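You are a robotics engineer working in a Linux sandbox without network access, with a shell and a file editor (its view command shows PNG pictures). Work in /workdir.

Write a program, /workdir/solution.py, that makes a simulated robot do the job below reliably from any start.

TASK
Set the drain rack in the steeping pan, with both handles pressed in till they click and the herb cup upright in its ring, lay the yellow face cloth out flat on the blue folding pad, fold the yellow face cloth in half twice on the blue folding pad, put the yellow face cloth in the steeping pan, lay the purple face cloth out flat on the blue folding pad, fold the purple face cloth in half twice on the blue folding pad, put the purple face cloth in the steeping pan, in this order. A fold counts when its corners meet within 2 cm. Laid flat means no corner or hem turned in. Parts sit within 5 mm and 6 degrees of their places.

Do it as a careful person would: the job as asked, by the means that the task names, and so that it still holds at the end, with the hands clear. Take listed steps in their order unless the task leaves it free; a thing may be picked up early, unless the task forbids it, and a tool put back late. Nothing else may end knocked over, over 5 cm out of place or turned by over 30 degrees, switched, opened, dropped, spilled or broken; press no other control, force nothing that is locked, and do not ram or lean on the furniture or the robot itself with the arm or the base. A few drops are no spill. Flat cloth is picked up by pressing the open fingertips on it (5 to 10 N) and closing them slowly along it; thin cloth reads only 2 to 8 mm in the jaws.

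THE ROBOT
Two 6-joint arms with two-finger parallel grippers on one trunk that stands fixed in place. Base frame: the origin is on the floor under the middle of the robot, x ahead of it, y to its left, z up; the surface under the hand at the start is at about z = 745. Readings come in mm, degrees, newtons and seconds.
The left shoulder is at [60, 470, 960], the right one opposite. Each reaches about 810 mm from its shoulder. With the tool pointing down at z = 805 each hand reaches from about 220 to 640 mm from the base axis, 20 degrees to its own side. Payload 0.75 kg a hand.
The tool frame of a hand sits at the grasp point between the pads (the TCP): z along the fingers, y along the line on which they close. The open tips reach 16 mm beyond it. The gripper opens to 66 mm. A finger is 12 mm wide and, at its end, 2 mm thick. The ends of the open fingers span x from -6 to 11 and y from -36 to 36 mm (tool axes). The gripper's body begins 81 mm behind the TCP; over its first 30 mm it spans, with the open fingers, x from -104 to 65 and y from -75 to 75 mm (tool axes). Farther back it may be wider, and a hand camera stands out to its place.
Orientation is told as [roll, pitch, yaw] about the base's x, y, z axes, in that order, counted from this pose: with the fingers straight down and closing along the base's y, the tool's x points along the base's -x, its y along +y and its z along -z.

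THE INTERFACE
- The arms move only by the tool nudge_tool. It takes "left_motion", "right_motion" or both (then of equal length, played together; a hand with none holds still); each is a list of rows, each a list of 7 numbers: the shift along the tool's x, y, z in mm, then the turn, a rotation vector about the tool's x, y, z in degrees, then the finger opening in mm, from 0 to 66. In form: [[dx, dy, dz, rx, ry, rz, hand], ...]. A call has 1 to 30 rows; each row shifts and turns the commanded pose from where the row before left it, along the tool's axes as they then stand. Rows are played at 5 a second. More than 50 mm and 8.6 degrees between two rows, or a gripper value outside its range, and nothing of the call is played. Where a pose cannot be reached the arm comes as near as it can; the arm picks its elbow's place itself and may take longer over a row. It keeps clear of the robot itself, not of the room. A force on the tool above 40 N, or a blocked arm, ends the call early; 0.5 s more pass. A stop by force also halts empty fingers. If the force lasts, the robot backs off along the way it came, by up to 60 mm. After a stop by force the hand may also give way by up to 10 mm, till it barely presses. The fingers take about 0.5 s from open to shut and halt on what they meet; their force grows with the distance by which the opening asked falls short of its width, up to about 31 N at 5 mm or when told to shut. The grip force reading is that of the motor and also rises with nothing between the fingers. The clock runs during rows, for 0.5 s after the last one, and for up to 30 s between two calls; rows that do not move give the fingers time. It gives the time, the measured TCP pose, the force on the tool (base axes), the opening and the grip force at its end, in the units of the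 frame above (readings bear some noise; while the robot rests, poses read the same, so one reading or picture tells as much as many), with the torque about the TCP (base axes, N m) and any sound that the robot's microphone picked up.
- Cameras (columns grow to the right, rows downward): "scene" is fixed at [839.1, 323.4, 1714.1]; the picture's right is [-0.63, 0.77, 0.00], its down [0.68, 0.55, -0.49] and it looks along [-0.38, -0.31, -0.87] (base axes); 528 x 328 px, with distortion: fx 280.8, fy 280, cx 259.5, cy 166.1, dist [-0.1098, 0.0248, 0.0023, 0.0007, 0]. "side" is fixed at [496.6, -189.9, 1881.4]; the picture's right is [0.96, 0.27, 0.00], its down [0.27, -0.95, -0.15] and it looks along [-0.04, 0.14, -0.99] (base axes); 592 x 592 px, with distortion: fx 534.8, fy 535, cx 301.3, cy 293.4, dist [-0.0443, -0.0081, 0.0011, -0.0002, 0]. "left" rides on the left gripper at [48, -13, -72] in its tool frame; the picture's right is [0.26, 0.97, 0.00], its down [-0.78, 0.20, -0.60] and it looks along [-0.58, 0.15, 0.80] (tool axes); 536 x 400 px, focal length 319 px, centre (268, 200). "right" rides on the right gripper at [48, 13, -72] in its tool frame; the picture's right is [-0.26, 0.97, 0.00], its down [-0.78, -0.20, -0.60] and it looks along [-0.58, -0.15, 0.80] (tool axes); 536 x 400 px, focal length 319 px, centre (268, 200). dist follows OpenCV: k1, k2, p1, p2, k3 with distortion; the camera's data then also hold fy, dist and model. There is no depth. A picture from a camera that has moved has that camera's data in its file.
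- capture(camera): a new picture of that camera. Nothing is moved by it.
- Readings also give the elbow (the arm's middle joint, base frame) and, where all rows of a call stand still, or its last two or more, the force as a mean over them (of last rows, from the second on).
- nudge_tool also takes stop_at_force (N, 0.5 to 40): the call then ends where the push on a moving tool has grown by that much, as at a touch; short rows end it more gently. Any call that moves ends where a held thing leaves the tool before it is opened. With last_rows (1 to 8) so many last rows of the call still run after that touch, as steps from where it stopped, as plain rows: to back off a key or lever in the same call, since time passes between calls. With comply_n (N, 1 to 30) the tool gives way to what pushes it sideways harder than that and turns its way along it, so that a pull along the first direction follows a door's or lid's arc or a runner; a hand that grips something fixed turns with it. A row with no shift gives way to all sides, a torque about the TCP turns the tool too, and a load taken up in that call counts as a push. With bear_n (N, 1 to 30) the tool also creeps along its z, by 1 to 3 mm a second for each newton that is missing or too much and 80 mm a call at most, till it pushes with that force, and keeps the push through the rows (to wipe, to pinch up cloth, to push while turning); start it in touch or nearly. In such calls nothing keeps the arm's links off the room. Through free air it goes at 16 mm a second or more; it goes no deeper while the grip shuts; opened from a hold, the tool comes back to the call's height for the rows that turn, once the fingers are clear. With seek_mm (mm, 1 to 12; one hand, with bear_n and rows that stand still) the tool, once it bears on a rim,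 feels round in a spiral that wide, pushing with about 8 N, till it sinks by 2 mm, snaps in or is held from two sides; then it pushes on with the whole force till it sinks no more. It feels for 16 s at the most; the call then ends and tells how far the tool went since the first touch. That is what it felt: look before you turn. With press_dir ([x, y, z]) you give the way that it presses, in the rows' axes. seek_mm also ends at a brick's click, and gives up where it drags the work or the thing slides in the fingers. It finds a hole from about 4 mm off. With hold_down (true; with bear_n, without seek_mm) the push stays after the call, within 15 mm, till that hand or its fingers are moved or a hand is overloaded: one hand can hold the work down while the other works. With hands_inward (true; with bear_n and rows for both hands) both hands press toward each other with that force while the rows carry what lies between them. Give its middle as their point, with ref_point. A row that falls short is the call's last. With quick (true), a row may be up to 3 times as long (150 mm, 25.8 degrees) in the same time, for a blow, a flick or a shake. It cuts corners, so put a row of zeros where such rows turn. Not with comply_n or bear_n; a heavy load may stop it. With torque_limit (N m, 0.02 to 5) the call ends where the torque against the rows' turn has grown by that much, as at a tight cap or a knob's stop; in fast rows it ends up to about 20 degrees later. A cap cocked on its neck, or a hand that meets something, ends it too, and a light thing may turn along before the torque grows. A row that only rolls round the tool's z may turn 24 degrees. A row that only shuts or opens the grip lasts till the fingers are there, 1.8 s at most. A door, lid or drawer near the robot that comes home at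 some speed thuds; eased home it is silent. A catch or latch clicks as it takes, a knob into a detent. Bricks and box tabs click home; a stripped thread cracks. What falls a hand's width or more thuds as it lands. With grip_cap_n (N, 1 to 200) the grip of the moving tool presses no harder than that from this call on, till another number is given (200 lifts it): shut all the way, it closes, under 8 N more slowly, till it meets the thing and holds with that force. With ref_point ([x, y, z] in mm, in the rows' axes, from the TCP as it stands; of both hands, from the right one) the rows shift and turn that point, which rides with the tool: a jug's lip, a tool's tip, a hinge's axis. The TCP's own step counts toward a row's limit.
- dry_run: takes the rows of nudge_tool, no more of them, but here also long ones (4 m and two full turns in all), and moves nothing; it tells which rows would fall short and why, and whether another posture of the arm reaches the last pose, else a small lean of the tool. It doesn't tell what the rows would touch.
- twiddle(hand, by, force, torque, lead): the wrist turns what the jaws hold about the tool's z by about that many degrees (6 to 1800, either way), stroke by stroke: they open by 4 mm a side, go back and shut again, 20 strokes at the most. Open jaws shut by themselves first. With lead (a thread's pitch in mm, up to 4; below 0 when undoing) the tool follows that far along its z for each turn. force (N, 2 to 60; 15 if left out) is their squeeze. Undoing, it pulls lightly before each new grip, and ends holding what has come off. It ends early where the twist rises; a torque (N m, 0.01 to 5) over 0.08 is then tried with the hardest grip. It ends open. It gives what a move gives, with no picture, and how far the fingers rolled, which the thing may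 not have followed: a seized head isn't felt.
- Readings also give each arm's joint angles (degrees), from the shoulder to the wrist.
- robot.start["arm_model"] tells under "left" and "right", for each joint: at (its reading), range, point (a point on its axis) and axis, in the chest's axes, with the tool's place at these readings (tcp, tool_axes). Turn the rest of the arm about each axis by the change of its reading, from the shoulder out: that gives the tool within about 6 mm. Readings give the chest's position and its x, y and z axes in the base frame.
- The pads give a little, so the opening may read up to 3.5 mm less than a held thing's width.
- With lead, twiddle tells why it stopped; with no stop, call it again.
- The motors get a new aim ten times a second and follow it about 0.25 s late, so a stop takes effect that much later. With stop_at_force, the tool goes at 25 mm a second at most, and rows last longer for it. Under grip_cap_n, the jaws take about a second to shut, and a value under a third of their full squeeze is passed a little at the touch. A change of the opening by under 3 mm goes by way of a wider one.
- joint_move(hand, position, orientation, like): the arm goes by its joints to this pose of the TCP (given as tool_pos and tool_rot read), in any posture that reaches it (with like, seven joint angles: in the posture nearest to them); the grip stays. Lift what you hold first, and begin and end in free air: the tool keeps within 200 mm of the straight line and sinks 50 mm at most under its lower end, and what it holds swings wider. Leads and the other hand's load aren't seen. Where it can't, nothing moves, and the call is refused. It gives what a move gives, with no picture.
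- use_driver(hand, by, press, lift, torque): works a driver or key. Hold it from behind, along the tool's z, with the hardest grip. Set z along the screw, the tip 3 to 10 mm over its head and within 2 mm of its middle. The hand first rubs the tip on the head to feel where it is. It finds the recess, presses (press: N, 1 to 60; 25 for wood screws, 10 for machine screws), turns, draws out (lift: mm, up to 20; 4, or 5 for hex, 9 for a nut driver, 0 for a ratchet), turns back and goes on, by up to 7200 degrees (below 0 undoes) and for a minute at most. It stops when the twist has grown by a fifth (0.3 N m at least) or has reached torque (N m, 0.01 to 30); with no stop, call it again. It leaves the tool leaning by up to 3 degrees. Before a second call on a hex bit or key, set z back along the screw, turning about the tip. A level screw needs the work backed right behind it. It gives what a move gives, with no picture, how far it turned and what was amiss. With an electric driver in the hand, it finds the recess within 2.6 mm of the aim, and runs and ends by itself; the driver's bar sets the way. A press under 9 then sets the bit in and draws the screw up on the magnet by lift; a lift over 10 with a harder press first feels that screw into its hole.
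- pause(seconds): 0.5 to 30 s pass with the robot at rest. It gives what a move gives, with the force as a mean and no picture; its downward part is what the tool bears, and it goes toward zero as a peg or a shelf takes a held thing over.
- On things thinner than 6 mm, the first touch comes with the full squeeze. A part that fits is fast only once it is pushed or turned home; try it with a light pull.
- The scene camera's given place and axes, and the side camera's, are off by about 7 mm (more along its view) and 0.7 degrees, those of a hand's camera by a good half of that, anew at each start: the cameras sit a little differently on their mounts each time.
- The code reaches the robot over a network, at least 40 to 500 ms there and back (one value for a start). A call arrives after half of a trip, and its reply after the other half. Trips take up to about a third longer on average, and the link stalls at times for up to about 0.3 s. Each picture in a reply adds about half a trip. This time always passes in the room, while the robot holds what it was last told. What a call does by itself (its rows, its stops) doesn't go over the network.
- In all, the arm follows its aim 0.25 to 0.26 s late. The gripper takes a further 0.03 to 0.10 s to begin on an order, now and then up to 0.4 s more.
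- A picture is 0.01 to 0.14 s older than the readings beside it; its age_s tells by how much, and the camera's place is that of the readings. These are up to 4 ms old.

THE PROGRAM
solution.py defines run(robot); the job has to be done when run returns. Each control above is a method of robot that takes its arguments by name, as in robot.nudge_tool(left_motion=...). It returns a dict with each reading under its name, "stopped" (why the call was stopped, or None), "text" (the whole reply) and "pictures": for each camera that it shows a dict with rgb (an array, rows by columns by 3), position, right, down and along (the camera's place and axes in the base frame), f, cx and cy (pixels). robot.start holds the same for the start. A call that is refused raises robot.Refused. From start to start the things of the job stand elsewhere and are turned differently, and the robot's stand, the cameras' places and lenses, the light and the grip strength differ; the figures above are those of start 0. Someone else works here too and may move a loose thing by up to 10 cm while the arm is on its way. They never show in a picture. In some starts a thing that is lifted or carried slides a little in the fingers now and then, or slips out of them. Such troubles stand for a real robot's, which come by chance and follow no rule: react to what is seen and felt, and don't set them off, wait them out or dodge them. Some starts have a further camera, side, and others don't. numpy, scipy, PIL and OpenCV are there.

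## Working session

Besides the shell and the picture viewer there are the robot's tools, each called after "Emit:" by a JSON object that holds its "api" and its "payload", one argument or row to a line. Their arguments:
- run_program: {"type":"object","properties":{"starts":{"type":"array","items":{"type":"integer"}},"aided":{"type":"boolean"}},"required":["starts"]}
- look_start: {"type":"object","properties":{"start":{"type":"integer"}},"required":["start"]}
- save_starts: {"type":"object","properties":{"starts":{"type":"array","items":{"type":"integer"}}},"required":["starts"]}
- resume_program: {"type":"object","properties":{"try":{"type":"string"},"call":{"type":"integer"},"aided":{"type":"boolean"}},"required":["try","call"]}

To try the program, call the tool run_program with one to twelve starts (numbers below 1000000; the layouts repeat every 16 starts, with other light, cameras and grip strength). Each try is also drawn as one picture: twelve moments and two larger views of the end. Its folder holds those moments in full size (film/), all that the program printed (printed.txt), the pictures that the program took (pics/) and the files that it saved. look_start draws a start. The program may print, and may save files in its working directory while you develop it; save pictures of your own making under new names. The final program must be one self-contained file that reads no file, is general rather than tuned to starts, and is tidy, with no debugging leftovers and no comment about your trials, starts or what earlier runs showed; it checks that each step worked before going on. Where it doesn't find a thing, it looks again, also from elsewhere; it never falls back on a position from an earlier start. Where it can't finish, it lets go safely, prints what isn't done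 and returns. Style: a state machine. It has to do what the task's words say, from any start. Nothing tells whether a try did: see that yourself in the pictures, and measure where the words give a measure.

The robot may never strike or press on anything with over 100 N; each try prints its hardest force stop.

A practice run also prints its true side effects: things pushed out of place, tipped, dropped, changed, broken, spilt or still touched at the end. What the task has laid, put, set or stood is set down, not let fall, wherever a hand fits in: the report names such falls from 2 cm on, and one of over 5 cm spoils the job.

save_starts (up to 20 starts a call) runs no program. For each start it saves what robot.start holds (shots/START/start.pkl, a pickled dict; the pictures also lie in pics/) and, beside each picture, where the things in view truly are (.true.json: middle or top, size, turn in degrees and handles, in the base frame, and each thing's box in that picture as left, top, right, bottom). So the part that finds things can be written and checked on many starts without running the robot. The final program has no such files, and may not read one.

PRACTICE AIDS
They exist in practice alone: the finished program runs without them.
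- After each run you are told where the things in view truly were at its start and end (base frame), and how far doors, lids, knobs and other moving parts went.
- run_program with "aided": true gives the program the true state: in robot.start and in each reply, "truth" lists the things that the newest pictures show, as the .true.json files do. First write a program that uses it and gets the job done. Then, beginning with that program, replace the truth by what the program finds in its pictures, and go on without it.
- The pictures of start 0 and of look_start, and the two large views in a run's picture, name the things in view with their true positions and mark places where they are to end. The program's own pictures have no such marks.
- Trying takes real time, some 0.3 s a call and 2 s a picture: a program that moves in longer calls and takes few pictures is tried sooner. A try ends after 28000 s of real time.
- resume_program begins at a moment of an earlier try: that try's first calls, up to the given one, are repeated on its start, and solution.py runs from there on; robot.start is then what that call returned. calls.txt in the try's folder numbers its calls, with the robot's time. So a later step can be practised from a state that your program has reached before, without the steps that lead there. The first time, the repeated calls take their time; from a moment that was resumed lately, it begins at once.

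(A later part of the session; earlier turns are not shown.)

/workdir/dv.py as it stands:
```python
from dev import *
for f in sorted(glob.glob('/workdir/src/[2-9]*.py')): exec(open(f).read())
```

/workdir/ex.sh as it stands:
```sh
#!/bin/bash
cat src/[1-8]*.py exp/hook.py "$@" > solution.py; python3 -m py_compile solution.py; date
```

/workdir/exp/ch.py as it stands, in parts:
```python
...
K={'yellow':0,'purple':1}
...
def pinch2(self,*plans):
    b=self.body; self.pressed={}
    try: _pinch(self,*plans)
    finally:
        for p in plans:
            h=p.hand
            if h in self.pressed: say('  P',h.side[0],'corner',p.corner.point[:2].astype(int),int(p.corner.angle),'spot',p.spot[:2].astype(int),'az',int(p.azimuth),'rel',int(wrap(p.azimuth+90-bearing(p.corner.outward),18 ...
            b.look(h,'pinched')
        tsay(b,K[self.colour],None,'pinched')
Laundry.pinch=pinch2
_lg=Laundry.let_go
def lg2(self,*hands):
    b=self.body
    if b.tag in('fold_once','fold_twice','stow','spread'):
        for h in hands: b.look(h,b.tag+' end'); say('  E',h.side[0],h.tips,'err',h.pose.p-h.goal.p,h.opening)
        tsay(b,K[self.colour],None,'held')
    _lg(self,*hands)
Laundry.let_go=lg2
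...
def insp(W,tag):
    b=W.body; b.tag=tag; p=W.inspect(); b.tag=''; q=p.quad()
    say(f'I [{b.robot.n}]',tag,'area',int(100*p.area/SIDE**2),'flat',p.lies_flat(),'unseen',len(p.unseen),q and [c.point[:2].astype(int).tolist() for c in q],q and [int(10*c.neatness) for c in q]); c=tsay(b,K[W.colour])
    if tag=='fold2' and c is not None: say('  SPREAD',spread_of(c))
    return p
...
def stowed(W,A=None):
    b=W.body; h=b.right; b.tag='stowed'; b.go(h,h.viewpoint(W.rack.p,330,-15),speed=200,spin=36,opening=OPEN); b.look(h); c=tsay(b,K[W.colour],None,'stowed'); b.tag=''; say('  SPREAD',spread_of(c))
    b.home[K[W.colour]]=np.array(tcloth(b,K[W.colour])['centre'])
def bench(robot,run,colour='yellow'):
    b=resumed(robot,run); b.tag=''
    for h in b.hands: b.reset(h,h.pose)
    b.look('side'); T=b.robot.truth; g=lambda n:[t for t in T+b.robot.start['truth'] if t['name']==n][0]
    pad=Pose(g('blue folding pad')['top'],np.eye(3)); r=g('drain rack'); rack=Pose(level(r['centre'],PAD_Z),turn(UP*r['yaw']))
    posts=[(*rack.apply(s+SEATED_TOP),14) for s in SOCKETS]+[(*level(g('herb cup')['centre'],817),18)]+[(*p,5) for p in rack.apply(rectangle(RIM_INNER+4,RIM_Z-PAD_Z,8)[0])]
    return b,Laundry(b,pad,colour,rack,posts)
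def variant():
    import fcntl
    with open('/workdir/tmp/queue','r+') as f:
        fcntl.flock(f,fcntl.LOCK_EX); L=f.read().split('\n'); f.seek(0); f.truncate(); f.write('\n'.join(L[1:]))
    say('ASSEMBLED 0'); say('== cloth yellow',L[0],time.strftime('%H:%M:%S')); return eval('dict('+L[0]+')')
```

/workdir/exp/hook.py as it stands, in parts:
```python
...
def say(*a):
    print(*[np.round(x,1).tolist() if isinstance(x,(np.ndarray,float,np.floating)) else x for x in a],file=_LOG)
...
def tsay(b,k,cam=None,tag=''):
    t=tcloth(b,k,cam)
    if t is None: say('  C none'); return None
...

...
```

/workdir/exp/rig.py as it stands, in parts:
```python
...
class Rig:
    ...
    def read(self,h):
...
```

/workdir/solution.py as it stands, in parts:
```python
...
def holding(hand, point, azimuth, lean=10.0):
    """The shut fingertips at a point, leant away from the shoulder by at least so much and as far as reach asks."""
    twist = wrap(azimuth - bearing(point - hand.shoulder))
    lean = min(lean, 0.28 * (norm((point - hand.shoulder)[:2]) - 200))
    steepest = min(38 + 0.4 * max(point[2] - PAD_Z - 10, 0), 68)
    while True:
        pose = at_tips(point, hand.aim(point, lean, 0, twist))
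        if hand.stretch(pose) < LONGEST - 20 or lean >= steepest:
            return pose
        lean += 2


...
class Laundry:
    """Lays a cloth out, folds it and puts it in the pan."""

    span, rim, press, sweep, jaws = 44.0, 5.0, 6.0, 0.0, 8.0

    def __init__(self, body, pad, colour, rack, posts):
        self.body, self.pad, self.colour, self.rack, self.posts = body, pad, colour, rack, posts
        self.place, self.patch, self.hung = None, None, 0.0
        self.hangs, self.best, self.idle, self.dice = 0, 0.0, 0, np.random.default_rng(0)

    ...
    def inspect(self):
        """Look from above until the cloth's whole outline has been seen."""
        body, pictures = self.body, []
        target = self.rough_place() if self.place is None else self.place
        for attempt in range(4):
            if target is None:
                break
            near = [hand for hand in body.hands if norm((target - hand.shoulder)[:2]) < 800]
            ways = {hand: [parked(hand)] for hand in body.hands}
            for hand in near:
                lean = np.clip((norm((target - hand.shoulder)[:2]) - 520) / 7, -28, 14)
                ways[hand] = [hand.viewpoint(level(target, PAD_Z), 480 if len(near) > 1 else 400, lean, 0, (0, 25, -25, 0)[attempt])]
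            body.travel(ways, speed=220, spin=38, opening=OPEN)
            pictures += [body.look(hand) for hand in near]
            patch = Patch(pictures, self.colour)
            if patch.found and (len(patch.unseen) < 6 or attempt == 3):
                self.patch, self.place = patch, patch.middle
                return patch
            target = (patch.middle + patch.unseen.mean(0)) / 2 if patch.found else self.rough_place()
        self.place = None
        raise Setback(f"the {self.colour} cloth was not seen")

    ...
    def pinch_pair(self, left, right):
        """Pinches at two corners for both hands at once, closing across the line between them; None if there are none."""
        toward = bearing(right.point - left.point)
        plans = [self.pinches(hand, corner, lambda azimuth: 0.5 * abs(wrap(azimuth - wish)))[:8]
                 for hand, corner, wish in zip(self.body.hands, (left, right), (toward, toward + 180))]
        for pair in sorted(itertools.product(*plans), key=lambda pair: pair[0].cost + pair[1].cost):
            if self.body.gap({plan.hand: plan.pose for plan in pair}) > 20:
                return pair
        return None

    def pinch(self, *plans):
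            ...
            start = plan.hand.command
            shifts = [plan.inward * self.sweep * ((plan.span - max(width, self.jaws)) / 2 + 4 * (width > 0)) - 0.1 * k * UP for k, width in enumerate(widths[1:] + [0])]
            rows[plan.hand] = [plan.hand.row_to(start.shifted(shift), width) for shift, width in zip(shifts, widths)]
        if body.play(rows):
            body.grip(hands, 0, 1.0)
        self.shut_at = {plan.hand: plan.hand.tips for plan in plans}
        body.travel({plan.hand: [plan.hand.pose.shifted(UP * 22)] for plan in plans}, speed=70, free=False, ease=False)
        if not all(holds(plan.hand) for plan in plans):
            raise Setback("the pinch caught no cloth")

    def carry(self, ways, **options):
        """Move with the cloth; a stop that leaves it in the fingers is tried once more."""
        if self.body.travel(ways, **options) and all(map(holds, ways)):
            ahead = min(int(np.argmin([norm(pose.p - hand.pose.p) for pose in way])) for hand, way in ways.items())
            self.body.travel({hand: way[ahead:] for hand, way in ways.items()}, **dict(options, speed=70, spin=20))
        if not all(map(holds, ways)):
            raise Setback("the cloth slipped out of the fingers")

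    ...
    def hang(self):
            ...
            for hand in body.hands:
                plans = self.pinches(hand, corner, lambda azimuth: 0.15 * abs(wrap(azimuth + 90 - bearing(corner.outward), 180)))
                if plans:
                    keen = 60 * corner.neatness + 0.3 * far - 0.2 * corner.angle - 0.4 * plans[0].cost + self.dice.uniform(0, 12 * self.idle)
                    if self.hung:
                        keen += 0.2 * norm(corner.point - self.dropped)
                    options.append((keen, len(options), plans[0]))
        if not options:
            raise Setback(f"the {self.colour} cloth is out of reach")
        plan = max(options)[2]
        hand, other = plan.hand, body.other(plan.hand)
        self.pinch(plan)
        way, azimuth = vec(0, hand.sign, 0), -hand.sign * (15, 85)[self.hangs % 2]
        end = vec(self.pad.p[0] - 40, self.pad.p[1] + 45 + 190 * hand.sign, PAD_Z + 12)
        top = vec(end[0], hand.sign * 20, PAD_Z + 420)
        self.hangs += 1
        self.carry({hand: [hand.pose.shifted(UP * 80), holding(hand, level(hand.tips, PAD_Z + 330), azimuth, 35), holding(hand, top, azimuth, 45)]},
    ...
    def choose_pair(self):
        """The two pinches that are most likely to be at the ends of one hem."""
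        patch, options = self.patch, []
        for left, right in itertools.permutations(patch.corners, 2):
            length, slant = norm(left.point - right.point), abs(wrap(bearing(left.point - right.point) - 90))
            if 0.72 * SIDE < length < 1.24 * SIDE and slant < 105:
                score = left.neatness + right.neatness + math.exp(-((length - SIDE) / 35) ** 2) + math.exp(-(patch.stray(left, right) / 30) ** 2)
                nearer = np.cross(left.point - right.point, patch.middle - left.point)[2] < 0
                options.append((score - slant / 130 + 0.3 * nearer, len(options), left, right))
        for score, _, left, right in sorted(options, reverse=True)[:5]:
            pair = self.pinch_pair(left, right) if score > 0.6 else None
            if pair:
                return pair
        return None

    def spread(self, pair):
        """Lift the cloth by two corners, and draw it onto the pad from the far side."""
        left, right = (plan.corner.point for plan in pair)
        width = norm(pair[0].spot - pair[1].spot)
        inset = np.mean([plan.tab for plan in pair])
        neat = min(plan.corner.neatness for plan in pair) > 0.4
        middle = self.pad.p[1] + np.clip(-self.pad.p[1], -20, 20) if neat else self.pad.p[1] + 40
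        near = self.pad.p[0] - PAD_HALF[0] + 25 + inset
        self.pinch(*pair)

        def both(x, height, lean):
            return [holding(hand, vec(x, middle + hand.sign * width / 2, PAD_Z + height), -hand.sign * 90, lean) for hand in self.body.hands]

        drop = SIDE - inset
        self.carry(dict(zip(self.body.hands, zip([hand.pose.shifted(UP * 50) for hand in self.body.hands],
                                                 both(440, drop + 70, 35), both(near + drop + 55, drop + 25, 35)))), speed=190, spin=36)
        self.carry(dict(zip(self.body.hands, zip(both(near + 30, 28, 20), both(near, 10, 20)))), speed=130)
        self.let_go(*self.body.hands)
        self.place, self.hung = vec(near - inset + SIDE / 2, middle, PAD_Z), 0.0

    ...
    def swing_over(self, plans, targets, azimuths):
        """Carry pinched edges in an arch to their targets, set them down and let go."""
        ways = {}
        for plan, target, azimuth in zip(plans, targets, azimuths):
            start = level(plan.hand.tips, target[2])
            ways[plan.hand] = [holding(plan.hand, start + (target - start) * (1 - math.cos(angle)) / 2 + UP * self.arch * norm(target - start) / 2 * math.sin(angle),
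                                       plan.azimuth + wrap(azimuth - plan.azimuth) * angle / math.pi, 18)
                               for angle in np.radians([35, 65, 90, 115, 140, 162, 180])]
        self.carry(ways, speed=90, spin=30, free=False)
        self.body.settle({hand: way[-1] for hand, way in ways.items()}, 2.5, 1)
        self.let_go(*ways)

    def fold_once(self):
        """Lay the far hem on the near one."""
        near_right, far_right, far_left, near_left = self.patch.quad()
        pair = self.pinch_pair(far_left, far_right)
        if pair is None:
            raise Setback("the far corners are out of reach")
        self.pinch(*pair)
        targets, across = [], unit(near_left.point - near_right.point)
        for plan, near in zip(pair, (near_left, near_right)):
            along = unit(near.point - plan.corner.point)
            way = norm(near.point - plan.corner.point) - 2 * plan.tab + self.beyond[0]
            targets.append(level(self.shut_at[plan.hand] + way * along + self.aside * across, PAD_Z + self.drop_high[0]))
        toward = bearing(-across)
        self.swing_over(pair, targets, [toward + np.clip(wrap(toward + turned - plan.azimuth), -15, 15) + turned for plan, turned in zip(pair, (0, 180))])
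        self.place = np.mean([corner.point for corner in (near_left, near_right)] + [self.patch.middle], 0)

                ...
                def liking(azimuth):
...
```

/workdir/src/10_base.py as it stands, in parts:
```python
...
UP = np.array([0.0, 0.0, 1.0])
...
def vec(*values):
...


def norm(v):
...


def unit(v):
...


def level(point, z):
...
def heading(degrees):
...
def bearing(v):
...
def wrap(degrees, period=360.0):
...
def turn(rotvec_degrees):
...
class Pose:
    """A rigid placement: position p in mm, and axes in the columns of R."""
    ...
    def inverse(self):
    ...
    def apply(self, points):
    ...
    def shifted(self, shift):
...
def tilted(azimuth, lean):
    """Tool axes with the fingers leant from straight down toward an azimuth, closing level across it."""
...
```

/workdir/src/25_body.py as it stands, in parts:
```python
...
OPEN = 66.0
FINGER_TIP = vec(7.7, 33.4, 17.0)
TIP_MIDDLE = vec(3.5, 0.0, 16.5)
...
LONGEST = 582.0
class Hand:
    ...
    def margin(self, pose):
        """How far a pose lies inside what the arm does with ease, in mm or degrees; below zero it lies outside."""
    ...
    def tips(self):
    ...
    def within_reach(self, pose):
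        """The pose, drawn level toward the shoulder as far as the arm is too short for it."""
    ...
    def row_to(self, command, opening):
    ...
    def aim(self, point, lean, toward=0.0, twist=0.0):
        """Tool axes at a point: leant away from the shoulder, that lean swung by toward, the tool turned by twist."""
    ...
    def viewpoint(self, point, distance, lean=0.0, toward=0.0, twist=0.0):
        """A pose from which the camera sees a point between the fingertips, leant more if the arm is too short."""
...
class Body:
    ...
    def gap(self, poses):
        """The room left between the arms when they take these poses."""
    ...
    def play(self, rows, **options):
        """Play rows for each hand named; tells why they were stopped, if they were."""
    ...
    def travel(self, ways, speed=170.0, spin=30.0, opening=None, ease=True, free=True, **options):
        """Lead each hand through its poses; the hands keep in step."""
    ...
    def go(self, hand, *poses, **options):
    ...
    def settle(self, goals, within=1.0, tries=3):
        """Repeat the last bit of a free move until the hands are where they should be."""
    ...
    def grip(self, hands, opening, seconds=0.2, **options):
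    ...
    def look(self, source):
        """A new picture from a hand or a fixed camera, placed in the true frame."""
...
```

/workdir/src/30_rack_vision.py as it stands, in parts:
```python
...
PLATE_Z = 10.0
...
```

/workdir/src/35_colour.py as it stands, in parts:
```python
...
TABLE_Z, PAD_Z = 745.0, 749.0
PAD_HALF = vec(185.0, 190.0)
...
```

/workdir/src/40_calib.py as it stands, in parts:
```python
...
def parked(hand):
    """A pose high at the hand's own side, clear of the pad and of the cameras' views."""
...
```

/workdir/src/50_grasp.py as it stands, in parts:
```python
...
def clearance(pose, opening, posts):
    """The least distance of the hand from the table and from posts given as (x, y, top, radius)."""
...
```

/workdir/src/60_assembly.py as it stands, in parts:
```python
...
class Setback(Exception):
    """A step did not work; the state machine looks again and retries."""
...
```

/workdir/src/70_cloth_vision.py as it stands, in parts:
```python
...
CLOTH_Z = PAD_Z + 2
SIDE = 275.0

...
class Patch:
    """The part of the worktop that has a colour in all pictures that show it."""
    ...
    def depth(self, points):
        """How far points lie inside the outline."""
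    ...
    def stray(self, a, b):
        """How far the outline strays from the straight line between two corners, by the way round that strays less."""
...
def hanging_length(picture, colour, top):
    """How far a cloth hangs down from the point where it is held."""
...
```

View /workdir/tmp/a.png

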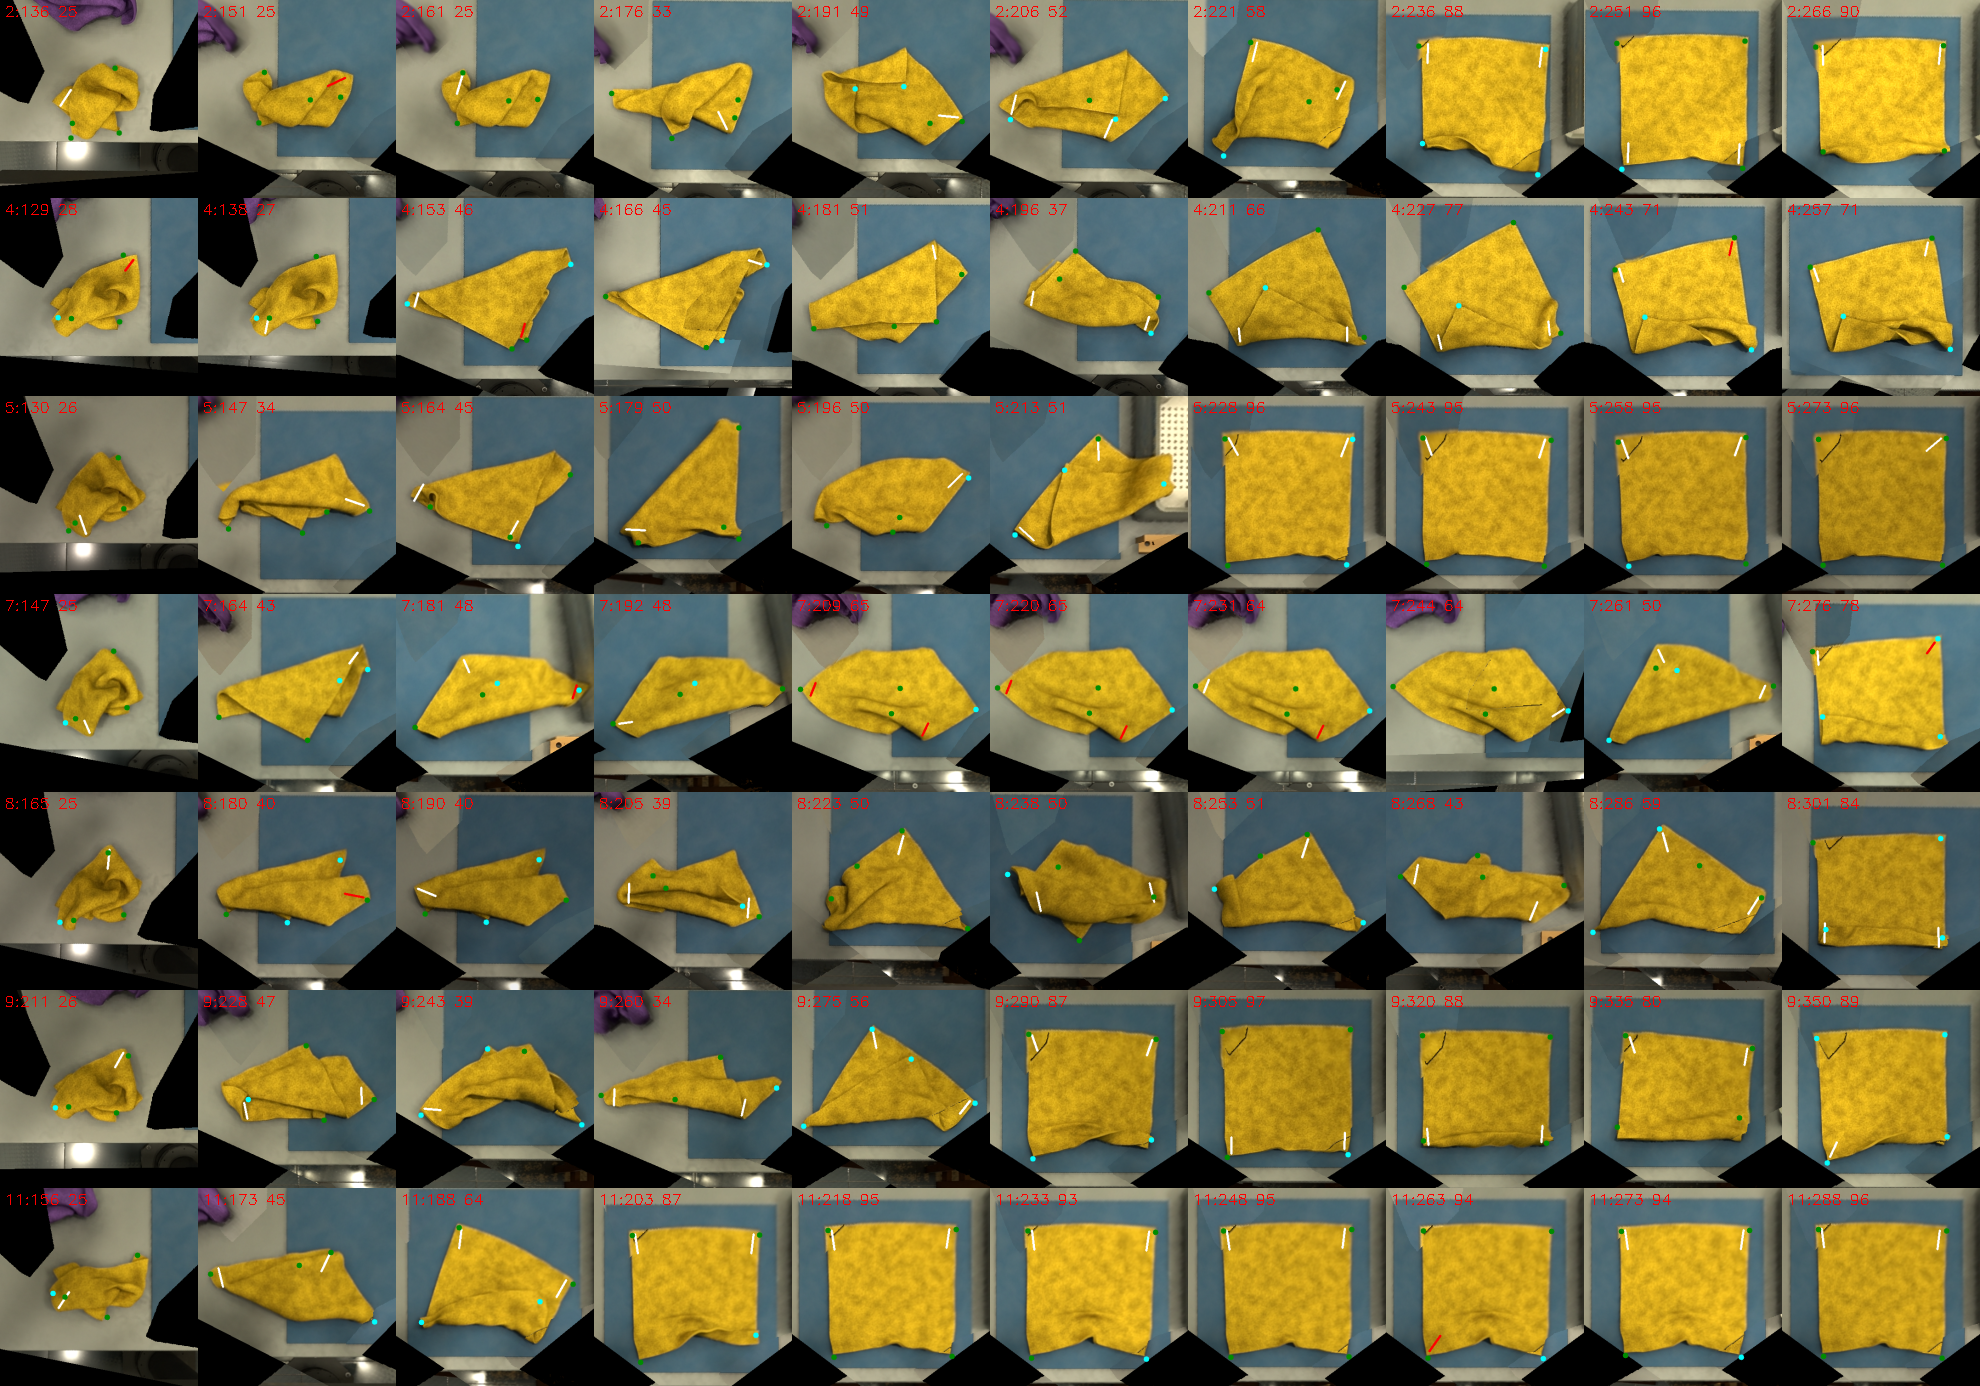

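```bash
cd /workdir; cp src/75_cloth.py tmp/75_old.py; sed -i 's/^SIDE = 275.0/SIDE = 277.0/' src/70_cloth_vision.py; cat > src/75_cloth.py <<'E'


# ---------------------------------------------------------------- pinching and carrying a cloth

LAYER = 6.0


def at_tips(point, R):
    return Pose(point - R @ TIP_MIDDLE, R)


def holding(hand, point, azimuth, lean=10.0):
    """The shut fingertips at a point, leant away from the shoulder by at least so much and as far as reach asks."""
    twist = wrap(azimuth - bearing(point - hand.shoulder))
    lean = min(lean, 0.28 * (norm((point - hand.shoulder)[:2]) - 200))
    steepest = min(38 + 0.4 * max(point[2] - PAD_Z - 10, 0), 68)
    while True:
        pose = at_tips(point, hand.aim(point, lean, 0, twist))
        if hand.stretch(pose) < LONGEST - 20 or lean >= steepest:
            return pose
        lean += 2


def holds(hand):
    return hand.asked < 1 and hand.opening > 0.7


def easiest_lean(hand, pose_for):
    """The cost and the pose of the lean that strains the arm least."""
    options = []
    for lean in range(-20, 39, 4):
        pose = pose_for(lean)
        strain = hand.stretch(pose) - LONGEST
        options.append((0.25 * abs(lean - 12) + 0.5 * max(strain + 40, 0) + 20 * max(strain + 4, 0), lean, pose))
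    return min(options, key=lambda option: option[0])


class Pinch:
    """Both open fingertips stand on the cloth beside a corner, and take up its top layer."""

    press = 6.0

    def __init__(self, hand, patch, corner, azimuth, span):
        closing, across = heading(azimuth + 90), heading(azimuth)
        near = patch.cells[np.linalg.norm(patch.cells - corner.point, axis=1) < 60]
        footing = np.min([patch.depth(near + side * span / 2 * closing + edge * across) for side in (-1, 1) for edge in (-5, 5)], 0)
        spot = near[np.argmax(2 * np.minimum(footing, 5) - np.linalg.norm(near - corner.point, axis=1))]
        self.hand, self.corner, self.azimuth, self.span = hand, corner, azimuth, span
        self.spot = level(spot, PAD_Z + LAYER / 2)
        self.tab = abs((spot - corner.point) @ closing) + span / 2
        self.cost, self.lean, self.pose = easiest_lean(hand, lambda lean: at_tips(self.spot, tilted(azimuth, lean)))


class Scoop:
    """One fingertip stands on the pad beside an edge and the other hovers over the cloth; they take up all its layers."""

    press = 3.5

    def __init__(self, hand, point, inward, span, roll, gap):
        across = np.cross(inward, UP)
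        self.hand, self.inward, self.span = hand, inward, span
        self.azimuth = bearing(across * np.sign(across @ (point - hand.shoulder)))
        outer_tip = vec(FINGER_TIP[0], -np.sign(heading(self.azimuth + 90) @ inward) * span / 2, FINGER_TIP[2])

        def pose_for(lean):
            R = turn(across * roll) @ tilted(self.azimuth, lean)
            return Pose(level(point - gap * inward, PAD_Z) - R @ outer_tip, R)

        self.cost, self.lean, self.pose = easiest_lean(hand, pose_for)
        self.spot = self.pose.apply(TIP_MIDDLE)


class Laundry:
    """Lays a cloth out, folds it and puts it in the pan."""

    stretch, flip_high, plain_high, comb = 18.0, 11.0, 28.0, 28.0

    def __init__(self, body, pad, colour, rack, posts):
        self.body, self.pad, self.colour, self.rack, self.posts = body, pad, colour, rack, posts
        self.place, self.patch, self.hung = None, None, 0.0
        self.hangs, self.misses, self.best, self.idle, self.dice = 0, 0, 0.0, 0, np.random.default_rng(0)

    def rough_place(self):
        patch = Patch([self.body.look(name) for name in self.body.fixed[-1:]], self.colour, 765)
        return patch.middle if patch.found else None

    def inspect(self):
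        """Look from above until the cloth's whole outline has been seen."""
        body, pictures = self.body, []
        target = self.rough_place() if self.place is None else self.place
        for attempt in range(4):
            if target is None:
                break
            near = [hand for hand in body.hands if norm((target - hand.shoulder)[:2]) < 800]
            ways = {hand: [parked(hand)] for hand in body.hands}
            for hand in near:
                lean = np.clip((norm((target - hand.shoulder)[:2]) - 520) / 7, -28, 14)
                ways[hand] = [hand.viewpoint(level(target, PAD_Z), 480 if len(near) > 1 else 400, lean, 0, (0, 25, -25, 0)[attempt])]
            body.travel(ways, speed=220, spin=38, opening=OPEN)
            pictures += [body.look(hand) for hand in near]
            patch = Patch(pictures, self.colour)
            if patch.found and (len(patch.unseen) < 6 or attempt == 3):
                self.patch, self.place = patch, patch.middle
                return patch
            target = (patch.middle + patch.unseen.mean(0)) / 2 if patch.found else self.rough_place()
        self.place = None
        raise Setback(f"the {self.colour} cloth was not seen")

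    def pinches(self, hand, corner, liking):
        """The pinches that a hand can make at a corner, the best first; after misses, wider and turned otherwise."""
        outward, plans = bearing(corner.point - hand.shoulder), []
        if norm((corner.point - hand.shoulder)[:2]) > 740:
            return []
        for twist in range(-100, 101, 10):
            plan = Pinch(hand, self.patch, corner, outward + twist, min(44 + 6 * self.misses, 56))
            plan.cost += liking(plan.azimuth) + 0.05 * abs(twist) + self.dice.uniform(0, 8 * self.misses)
            if plan.cost < 200 and hand.margin(plan.pose) > 0 and clearance(plan.pose.shifted(UP * 12), plan.span, self.posts) > -4:
                plans.append(plan)
        return sorted(plans, key=lambda plan: plan.cost)

    def pinch_pair(self, left, right):
        """Pinches at two corners for both hands at once, closing across the line between them; None if there are none."""
        toward = bearing(right.point - left.point)
        plans = [self.pinches(hand, corner, lambda azimuth: 0.5 * abs(wrap(azimuth - wish)))[:8]
                 for hand, corner, wish in zip(self.body.hands, (left, right), (toward, toward + 180))]
        for pair in sorted(itertools.product(*plans), key=lambda pair: pair[0].cost + pair[1].cost):
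            if self.body.gap({plan.hand: plan.pose for plan in pair}) > 20:
                return pair
        return None

    def bear_down(self, aims, presses):
        """Go down until each hand stays behind its aim by its press, in mm."""
        downs = {hand: -UP - 0.7 * unit((aim.p - hand.shoulder) * (1, 1, 0)) for hand, aim in aims.items()}
        lacks = presses
        for _ in range(3):
            aims = {hand: aims[hand].shifted(lack * downs[hand]) for hand, lack in lacks.items()}
            if not aims or self.body.travel({hand: [aim] for hand, aim in aims.items()}, speed=40, free=False, ease=False):
                break
            lacks = {hand: presses[hand] - (hand.pose.p[2] - aim.p[2]) for hand, aim in aims.items()}
            lacks = {hand: lack for hand, lack in lacks.items() if lack > 2.5}

    def pinch(self, *plans):
        """Press the open fingertips down, shut them slowly, and lift a little."""
        body = self.body
        high = 14 if self.patch.area < 0.45 * SIDE ** 2 and isinstance(plans[0], Pinch) else 6
        ways = {hand: [parked(hand)] * 2 for hand in body.hands}
        ways.update({plan.hand: [plan.pose.shifted(UP * 70), plan.pose.shifted(UP * (high + 14))] for plan in plans})
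        body.travel(ways, speed=200, spin=38, opening=plans[0].span)
        body.travel({plan.hand: [plan.pose.shifted(UP * high)] for plan in plans}, speed=60, free=False)
        aims = {}
        for plan in plans:
            ground = 0 if np.all(np.abs(self.pad.inverse().apply(plan.spot)[:2]) < PAD_HALF) else TABLE_Z - PAD_Z
            off = plan.hand.tips - plan.spot
            top = max(ground, off[2] - high - 3)
            aims[plan.hand] = plan.pose.shifted(UP * top - off * (0.5, 0.5, 0) * (top <= 0))
        for share in (1.0, 0.7, 0.4):
            self.bear_down(aims, {plan.hand: plan.press * share for plan in plans})
            self.pressed = {plan.hand: (plan.hand.tips - plan.spot, plan.hand.force) for plan in plans}
            steps = [*np.linspace(1, 0, round(max(hand.asked for hand in aims) / 5.5) + 2)[1:], 0, 0]
            if not body.play({hand: [hand.row_to(hand.command.shifted(-0.1 * UP), width) for width in np.multiply(steps, hand.asked)] for hand in aims}):
                break
            for hand in aims:
                hand.asked, aims[hand] = hand.opening, hand.pose
        else:
            body.grip(aims, 0, 1.0)
        self.shut_at = {hand: hand.tips for hand in aims}
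        body.travel({hand: [hand.pose.shifted(UP * 22)] for hand in aims}, speed=70, free=False, ease=False)
        self.misses = 0 if all(map(holds, aims)) else self.misses + 1
        if self.misses:
            raise Setback("the pinch caught no cloth")

    def carry(self, ways, **options):
        """Move with the cloth; a stop that leaves it in the fingers is tried once more."""
        if self.body.travel(ways, **options) and all(map(holds, ways)):
            ahead = min(int(np.argmin([norm(pose.p - hand.pose.p) for pose in way])) for hand, way in ways.items())
            self.body.travel({hand: way[ahead:] for hand, way in ways.items()}, **dict(options, speed=70, spin=20))
        if not all(map(holds, ways)):
            raise Setback("the cloth slipped out of the fingers")

    def let_go(self, combs, width=44.0):
        """Open the hands and rise. A hand with a comb keeps its rear finger still, then strokes the tab out with it."""
        rows, widths = {}, np.linspace(0, width, 5)[1:]
        for hand, comb in combs.items():
            closing = hand.pose.R[:, 1] * np.sign(hand.pose.R[:, 1] @ comb)
            poses = [hand.pose.shifted(closing * max(each - hand.opening, 0) / 2 + UP * 0.2 * step) for step, each in enumerate(widths)]
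            poses += [poses[-1].shifted(comb * share + UP * rise) for share, rise in ((0.5, 4), (1, 12), (1.2, 35), (1.2, 65), (1.2, 95))]
            commands = hand.commands([hand.within_reach(pose) for pose in poses], False)
            rows[hand] = [hand.row_to(command, each) for command, each in zip(commands, [*widths, *[width] * 5])]
        if self.body.play(rows):
            self.body.grip(combs, width, 0.4)
            self.body.travel({hand: [hand.pose.shifted(UP * 90)] for hand in combs}, speed=130, ease=False)

    def recover(self):
        """After a setback: lower whatever is still held, and let go."""
        held = {hand: level(hand.tips, PAD_Z + 25) for hand in self.body.hands if holds(hand)}
        ways = {hand: [holding(hand, point, bearing(point - hand.shoulder))] for hand, point in held.items() if hand.tips[2] > point[2] + 15}
        if ways:
            self.body.travel(ways, speed=120, free=False)
        low = {hand: np.zeros(3) for hand in self.body.hands if hand.tips[2] < PAD_Z + 120 or hand.asked < 20}
        if low:
            self.let_go(low)
        self.place = np.mean(list(held.values()), 0) if ways else self.place

    # ---- laying it out

    def hang(self):
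        """Let the cloth hang from one corner and trail it out over the pad, away from the pan."""
        body, options = self.body, []
        for corner in self.patch.corners:
            far = norm(corner.point - self.patch.middle)
            for hand in body.hands:
                plans = self.pinches(hand, corner, lambda azimuth: 0.15 * abs(abs(wrap(azimuth + 90 - bearing(corner.outward), 180)) - 45))
                if plans:
                    keen = 60 * corner.neatness + 0.3 * far - 0.2 * corner.angle - 0.3 * plans[0].cost + self.dice.uniform(0, 15 * self.misses)
                    if self.hung:
                        keen += 0.2 * norm(corner.point - self.dropped)
                    options.append((keen + 100 * hand.sign, len(options), plans[0]))
        if not options:
            raise Setback(f"the {self.colour} cloth is out of reach")
        plan = max(options)[2]
        hand, other = plan.hand, body.other(plan.hand)
        self.pinch(plan)
        azimuth = -hand.sign * (15, 85)[self.hangs % 2]
        top = vec(self.pad.p[0] - 40, hand.sign * 20, PAD_Z + 420)
        self.hangs += 1
        self.carry({hand: [hand.pose.shifted(UP * 80), holding(hand, level(hand.tips, PAD_Z + 330), azimuth, 35), holding(hand, top, azimuth, 45)]},
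                   speed=220, spin=38)
        body.go(other, other.viewpoint(top - UP * 250, 480, 38), speed=220, spin=38, opening=OPEN)
        self.hung = self.measure(hand, other)
        start = vec(top[0], self.pad.p[1] - 95, PAD_Z + self.hung + 20)
        end = vec(top[0], start[1] + self.hung + 70 if hand is body.left else 130, PAD_Z + 14)
        body.go(other, parked(other), speed=220, spin=38)
        self.carry({hand: [holding(hand, start, azimuth, 30), holding(hand, end + (0, -30, 12), azimuth, 20), holding(hand, end, azimuth, 20)]},
                   speed=150)
        self.let_go({hand: vec(0, self.comb * (heading(azimuth + 90)[1] > 0.7 and self.flipped(plan, azimuth, vec(0, 1, 0))), 0)})
        self.place, self.dropped = end - (0, self.hung / 2, 0), end

    def measure(self, hand, other):
        return float(np.clip(hanging_length(self.body.look(other), self.colour, hand.tips), 120, 390))

    @staticmethod
    def flipped(plan, azimuth, way):
        """True if a pinched tab points backward when the hand, turned to an azimuth, draws the cloth along a way."""
        tail = np.sign(heading(plan.azimuth + 90) @ plan.corner.outward)
        return tail * heading(azimuth + 90) @ way < 0

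    def choose_pair(self):
        """The two pinches that are most likely to be at the ends of one hem."""
        patch, options = self.patch, []
        for left, right in itertools.permutations(patch.corners, 2):
            length, slant = norm(left.point - right.point), abs(wrap(bearing(left.point - right.point) - 90))
            if 0.72 * SIDE < length < 1.2 * SIDE and slant < 105:
                score = left.neatness + right.neatness + math.exp(-((length - SIDE) / 35) ** 2) + math.exp(-(patch.stray(left, right) / 30) ** 2)
                farther = np.cross(left.point - right.point, patch.middle - left.point)[2] > 0
                options.append((score - slant / 160 + 0.4 * farther + self.dice.uniform(0, 0.4 * self.misses), len(options), left, right))
        for score, _, left, right in sorted(options, reverse=True)[:5]:
            pair = self.pinch_pair(left, right) if score > 0.7 else None
            if pair:
                return pair
        return None

    def spread(self, pair):
        """Lift the cloth by two corners, and draw it onto the pad from the far side."""
        hands = self.body.hands
        width = norm(pair[0].spot - pair[1].spot) + self.stretch
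        inset = np.mean([plan.tab for plan in pair])
        middle = self.pad.p[1] + np.clip(-self.pad.p[1], -10 if self.patch.area > 0.7 * SIDE ** 2 else 20, 28)
        near = self.pad.p[0] - PAD_HALF[0] + 28 + inset
        flipped = [self.flipped(plan, -plan.hand.sign * 90, vec(-1, 0, 0)) for plan in pair]
        self.pinch(*pair)
        self.hung = 0.0

        def both(x, heights, lean):
            return [holding(hand, vec(x, middle + hand.sign * width / 2, PAD_Z + height), -hand.sign * 90, lean)
                    for hand, height in zip(hands, np.broadcast_to(heights, 2))]

        drop, low = SIDE - inset, np.where(flipped, self.flip_high, self.plain_high)
        self.carry(dict(zip(hands, zip([hand.pose.shifted(UP * 50) for hand in hands],
                                       both(440, drop + 70, 35), both(near + drop + 55, drop + 25, 35)))), speed=190, spin=36)
        self.carry(dict(zip(hands, zip(both(near + 30, low + 16, 20), both(near, low, 20)))), speed=130)
        self.let_go({hand: vec(-self.comb * each, 0, 0) for hand, each in zip(hands, flipped)})
        self.place = vec(near - inset + SIDE / 2, middle, PAD_Z)

    def on_pad(self, margin=0.0):
        return np.all(np.abs(self.pad.inverse().apply(self.patch.rim)[:, :2]) < PAD_HALF - margin)

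    def work_open(self):
        """One more move toward a flat cloth: a spread while spreads make headway, else a hang."""
        share = self.patch.area / SIDE ** 2
        if not self.misses:
            self.idle = 0 if share > self.best + 0.04 or share > 0.8 else self.idle + 1
            self.best = max(self.best, share)
        ready = self.hung > 1.08 * SIDE or (share > 0.44 and self.idle < 3 and (self.hangs or share > 0.6))
        pair = self.choose_pair() if ready and self.misses < 4 else None
        if pair:
            self.spread(pair)
        else:
            self.best = 0.0
            self.hang()

    # ---- folding it

    arch, beyond, drop_high, aside, taut = 0.85, (0.0, 0.0), (14.0, 26.0), -8.0, 8.0

    def swing_over(self, plans, targets, azimuths):
        """Carry pinched edges in an arch to their targets, set them down and let go."""
        ways, combs = {}, {}
        for plan, target, azimuth in zip(plans, targets, azimuths):
            hand, start = plan.hand, level(plan.hand.tips, target[2])
            span, swing = target - start, wrap(azimuth - plan.azimuth)
            ways[hand] = [holding(hand, start + span * (1 - math.cos(angle)) / 2 + UP * self.arch * norm(span) / 2 * math.sin(angle),
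                                  plan.azimuth + swing * angle / math.pi, 18) for angle in np.radians([35, 65, 90, 115, 140, 162, 180])]
            combs[hand] = self.comb * unit(span)
        self.carry(ways, speed=90, spin=30, free=False)
        self.body.settle({hand: way[-1] for hand, way in ways.items()}, 2.5, 1)
        self.let_go(combs)

    def fold_once(self):
        """Lay the far hem on the near one, a little toward the right: the second fold pushes it back."""
        near_right, far_right, far_left, near_left = self.patch.quad()
        pair = self.pinch_pair(far_left, far_right)
        if pair is None:
            raise Setback("the far corners are out of reach")
        self.pinch(*pair)
        shift = (near_left.point + near_right.point - far_left.point - far_right.point) / 2
        targets, across = [], unit(near_left.point - near_right.point)
        for plan, near in zip(pair, (near_left, near_right)):
            along = unit(shift)
            way = (near.point - plan.corner.point) @ along - 2 * plan.tab + self.beyond[0]
            targets.append(level(self.shut_at[plan.hand] + way * along + (self.aside + plan.hand.sign * self.taut / 2) * across, PAD_Z + self.drop_high[0]))
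        toward = bearing(-across)
        self.swing_over(pair, targets, [toward + np.clip(wrap(toward + turned - plan.azimuth), -15, 15) + turned for plan, turned in zip(pair, (0, 180))])
        self.place = np.mean([corner.point for corner in (near_left, near_right)] + [self.patch.middle], 0)

    def edge_point(self, a, b, share):
        """The point of the outline at a share of the way from one corner to the next, and the way inward from there."""
        along = unit(b.point - a.point)
        inward, point = np.cross(UP, along), a.point + share * (b.point - a.point)
        offsets = self.patch.rim - point
        beside = (np.abs(offsets @ along) < 8) & (np.abs(offsets @ inward) < 40)
        return point + inward * (offsets[beside] @ inward).min(initial=20), inward

    end_span, end_roll, end_gap, end_share, end_tab = 60.0, 20.0, 6.0, 0.5, 38.0

    def fold_twice(self):
        """Lay the left end of the strip on the right one."""
        near_right, far_right, far_left, near_left = self.patch.quad()
        point, inward = self.edge_point(far_left, near_left, 1 - self.end_share)
        goal, back = self.edge_point(near_right, far_right, self.end_share)
        plan = Scoop(self.body.left, point, inward, self.end_span, self.end_roll, self.end_gap)
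        self.pinch(plan)
        along = unit(goal - point)
        beside = (self.shut_at[plan.hand] - point) @ np.cross(along, UP) * np.cross(along, UP)
        target = level(goal + beside - along * (self.end_tab - self.beyond[1]), PAD_Z + self.drop_high[1])
        self.swing_over([plan], [target], [plan.azimuth])
        self.place = (goal + self.patch.middle) / 2

    # ---- putting it in the pan

    stow_span, stow_roll, stow_gap, stow_share, stow_high, stow_side = 66.0, 24.0, 6.0, 0.4, 20.0, 0

    def stow(self, below):
        """Take the folded cloth by its open end and lay it on the rack."""
        hand, quad = self.body.right, self.patch.quad()
        point, inward = self.edge_point(quad[self.stow_side], quad[(self.stow_side + 1) % 4], 1 - self.stow_share if self.stow_side else self.stow_share)
        plan = Scoop(hand, point, inward, self.stow_span, self.stow_roll, self.stow_gap)
        self.pinch(plan)
        middle = np.mean([corner.point for corner in quad], 0)
        swing = turn(UP * wrap(bearing(self.rack.R[:, 0]) - plan.azimuth, 90) - UP * 90 * bool(self.stow_side))
        floor, way = level(self.rack.p, PAD_Z + PLATE_Z + below), swing @ inward
        last = floor + swing @ ((plan.spot - middle) * (1, 1, 0)) + way * 8 + UP * self.stow_high
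        drop, high = SIDE / 2 - 15, PAD_Z + SIDE / 2 + 110
        first, R = level(last + way * 105, floor[2]), swing @ plan.pose.R
        self.carry({hand: [at_tips(level(hand.tips + inward * 25, PAD_Z + drop), plan.pose.R), at_tips(level(hand.tips + inward * 35, high), plan.pose.R),
                           at_tips(level(first, high), R), at_tips(first + UP * (drop + 15), R)]}, speed=110)
        self.carry({hand: [at_tips(level(last + way * 45, floor[2] + 0.6 * drop), R), at_tips(last, R)]}, speed=70, free=False)
        self.let_go({hand: np.zeros(3)}, 62)
        self.place = floor
E
python3 - <<'E'
s=open('/workdir/exp/ch.py').read()
s=s.replace("""say('  P',h.side[0],'corner',p.corner.point[:2].astype(int),int(p.corner.angle),'spot',p.spot[:2].astype(int),'az',int(p.azimuth),'rel',int(wrap(p.azimuth+90-bearing(p.corner.outward),180)),'lean',p.lean,'off',self.pressed[h][0],'F',self.pressed[h][1].round(),'shut',self.shut_at[h]-p.spot,'tab',int(p.tab),'jaw',h.opening)
            b.look(h,'pinched')
        tsay(b,K[self.colour],None,'pinched')""","""
                say('  P',h.side[0],*(('corner',p.corner.point[:2].astype(int),int(p.corner.angle),'rel',int(wrap(p.azimuth+90-bearing(p.corner.outward),180)),'tab',int(p.tab)) if isinstance(p,Pinch) else ('scoop',)),'spot',p.spot[:2].astype(int),'az',int(p.azimuth),'span',int(p.span),'lean',p.lean,'off',self.pressed[h][0],'F',self.pressed[h][1].round(),'shut',self.shut_at[h]-p.spot,'jaw',h.opening)
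        if b.tag in('fold_once','fold_twice','stow'): b.look(plans[0].hand,'pinched'); tsay(b,K[self.colour],None,'pinched')""")
s=s.replace("def lg2(self,*hands):","def lg2(self,hands,*a):").replace("_lg(self,*hands)","_lg(self,hands,*a)")
s=s.replace("""        for h in hands: b.look(h,b.tag+' end'); say('  E',h.side[0],h.tips,'err',h.pose.p-h.goal.p,h.opening)
        tsay(b,K[self.colour],None,'held')""","""        for h in hands: say('  E',h.side[0],h.tips,'err',h.pose.p-h.goal.p,'F',h.force.round(),'comb',int(norm(hands[h])),h.opening)
        if b.tag!='spread': b.look(h,b.tag+' end'); tsay(b,K[self.colour],None,'held')""")
open('/workdir/exp/ch.py','w').write(s)
E
cat > exp/b1.py <<'E'
def run(robot):
    try:
        v=variant(); b,W=bench(robot,'013'); W.__dict__.update(v)
        insp(W,'fold1'); attempt(W,W.fold_twice); insp(W,'fold2')
        attempt(W,W.stow,0); stowed(W)
        say(time.strftime('%H:%M:%S'))
    except Exception: say(traceback.format_exc()[-700:])
E
echo "stow_side=0" > tmp/queue; ./ex.sh exp/ch.py exp/b1.py
```

```text
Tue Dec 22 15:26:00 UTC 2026
```

Emit:
{"api": "resume_program", "payload": {
  "try": "013_start1",
  "call": 217,
  "aided": true
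}}

```text
start 1: the program ran to its end; ended at 427 s after 32 calls; force stops 0; side effects: none; picture: runs/020_start1/film.png
truly, at the start (base frame, mm): drain rack middle [525.0, -59.0, 765.0], turned 135.0 degrees; herb cup middle [299.0, -431.0, 774.0], turned -85.0 degrees; lifting handle middle [352.0, -553.0, 778.0], turned 76.0 degrees; lifting handle middle [313.0, -21.0, 782.0], turned -112.0 degrees; face cloth middle [333.0, 266.0, 768.0], its own corners [[323.0, 336.0, 748.0], [282.0, 244.0, 748.0], [408.0, 188.0, 748.0], [339.0, 369.0, 763.0]], 25% lying open; blue folding pad top [445.0, -45.0, 749.0], turned 90.0 degrees; pan top [495.0, -380.0, 749.0], turned -90.0 degrees; face cloth middle [550.0, 310.0, 767.0], its own corners [[584.0, 310.0, 749.0], [512.0, 231.0, 748.0], [556.0, 407.0, 777.0], [545.0, 449.0, 751.0]], 26% lying open; steeping pan middle [495.0, -380.0, 770.0], turned -90.0 degrees
truly, at the end (base frame, mm): drain rack middle [496.0, -380.0, 765.0], turned 90.0 degrees; herb cup middle [612.0, -313.0, 787.0], turned -97.0 degrees; lifting handle middle [616.0, -379.0, 797.0], turned 85.0 degrees; lifting handle middle [376.0, -381.0, 797.0], turned -175.0 degrees; face cloth middle [484.0, -371.0, 771.0], its own corners [[418.0, -423.0, 777.0], [422.0, -436.0, 764.0], [417.0, -429.0, 770.0], [429.0, -451.0, 769.0]], 26% lying open; blue folding pad top [445.0, -45.0, 749.0], turned 90.0 degrees; pan top [496.0, -380.0, 749.0], turned 90.0 degrees; face cloth middle [550.0, 310.0, 767.0], its own corners [[584.0, 310.0, 749.0], [512.0, 231.0, 748.0], [556.0, 407.0, 777.0], [545.0, 449.0, 751.0]], 26% lying open; steeping pan middle [496.0, -380.0, 770.0], turned -90.0 degrees
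```

```bash
cd /workdir; ./cl 020 1 . 200| tail -n +5; ./py tmp/c.py 020_start1:fold2,stowed
```

```text
> fold_twice [7] t=375 
 P l scoop spot [374,86] az 0 span 60 lean 12 off [-0,0,1] F [0,1,18] shut [0,3,-5] jaw 4
 C pinched [296,109,759 295,-163,759 294,-153,765 309,121,757] sides [272,11,274,17] open 0 top 780
 E l [374,-123,772] err [1,0,-2] F [-4,9,2] comb 28 4
 C held [321,-92,799 295,-163,759 294,-153,765 336,-92,805] sides [85,11,84,16] open 0 top 805
I [19] fold2 area 24 flat False unseen 0 [303,-162 439,-160 439,-34 304,-26] [5,7,8,7]
 C [295,-140,769 294,-163,757 293,-153,761 302,-170,762] sides [25,10,19,31] open 0 top 787
 SPREAD 30
> stow [19] t=398 
 P r scoop spot [361,-146] az 0 span 66 lean 12 off [-0,-2,0] F [-2,-3,18] shut [-0,-4,-4] jaw 7
 C pinched [292,-151,781 295,-163,767 290,-156,768 301,-174,788] sides [18,8,29,25] open 0 top 798
 E r [484,-422,778] err [-0,-0,-0] F [-4,-0,1] comb 0 7
 C held [421,-423,787 426,-437,767 419,-430,771 431,-445,791] sides [24,10,27,24] open 0 top 801
 C stowed [418,-423,777 422,-436,764 417,-429,770 429,-451,769] sides [18,10,25,31] open 0 top 791
 SPREAD 30
15:27:56
```

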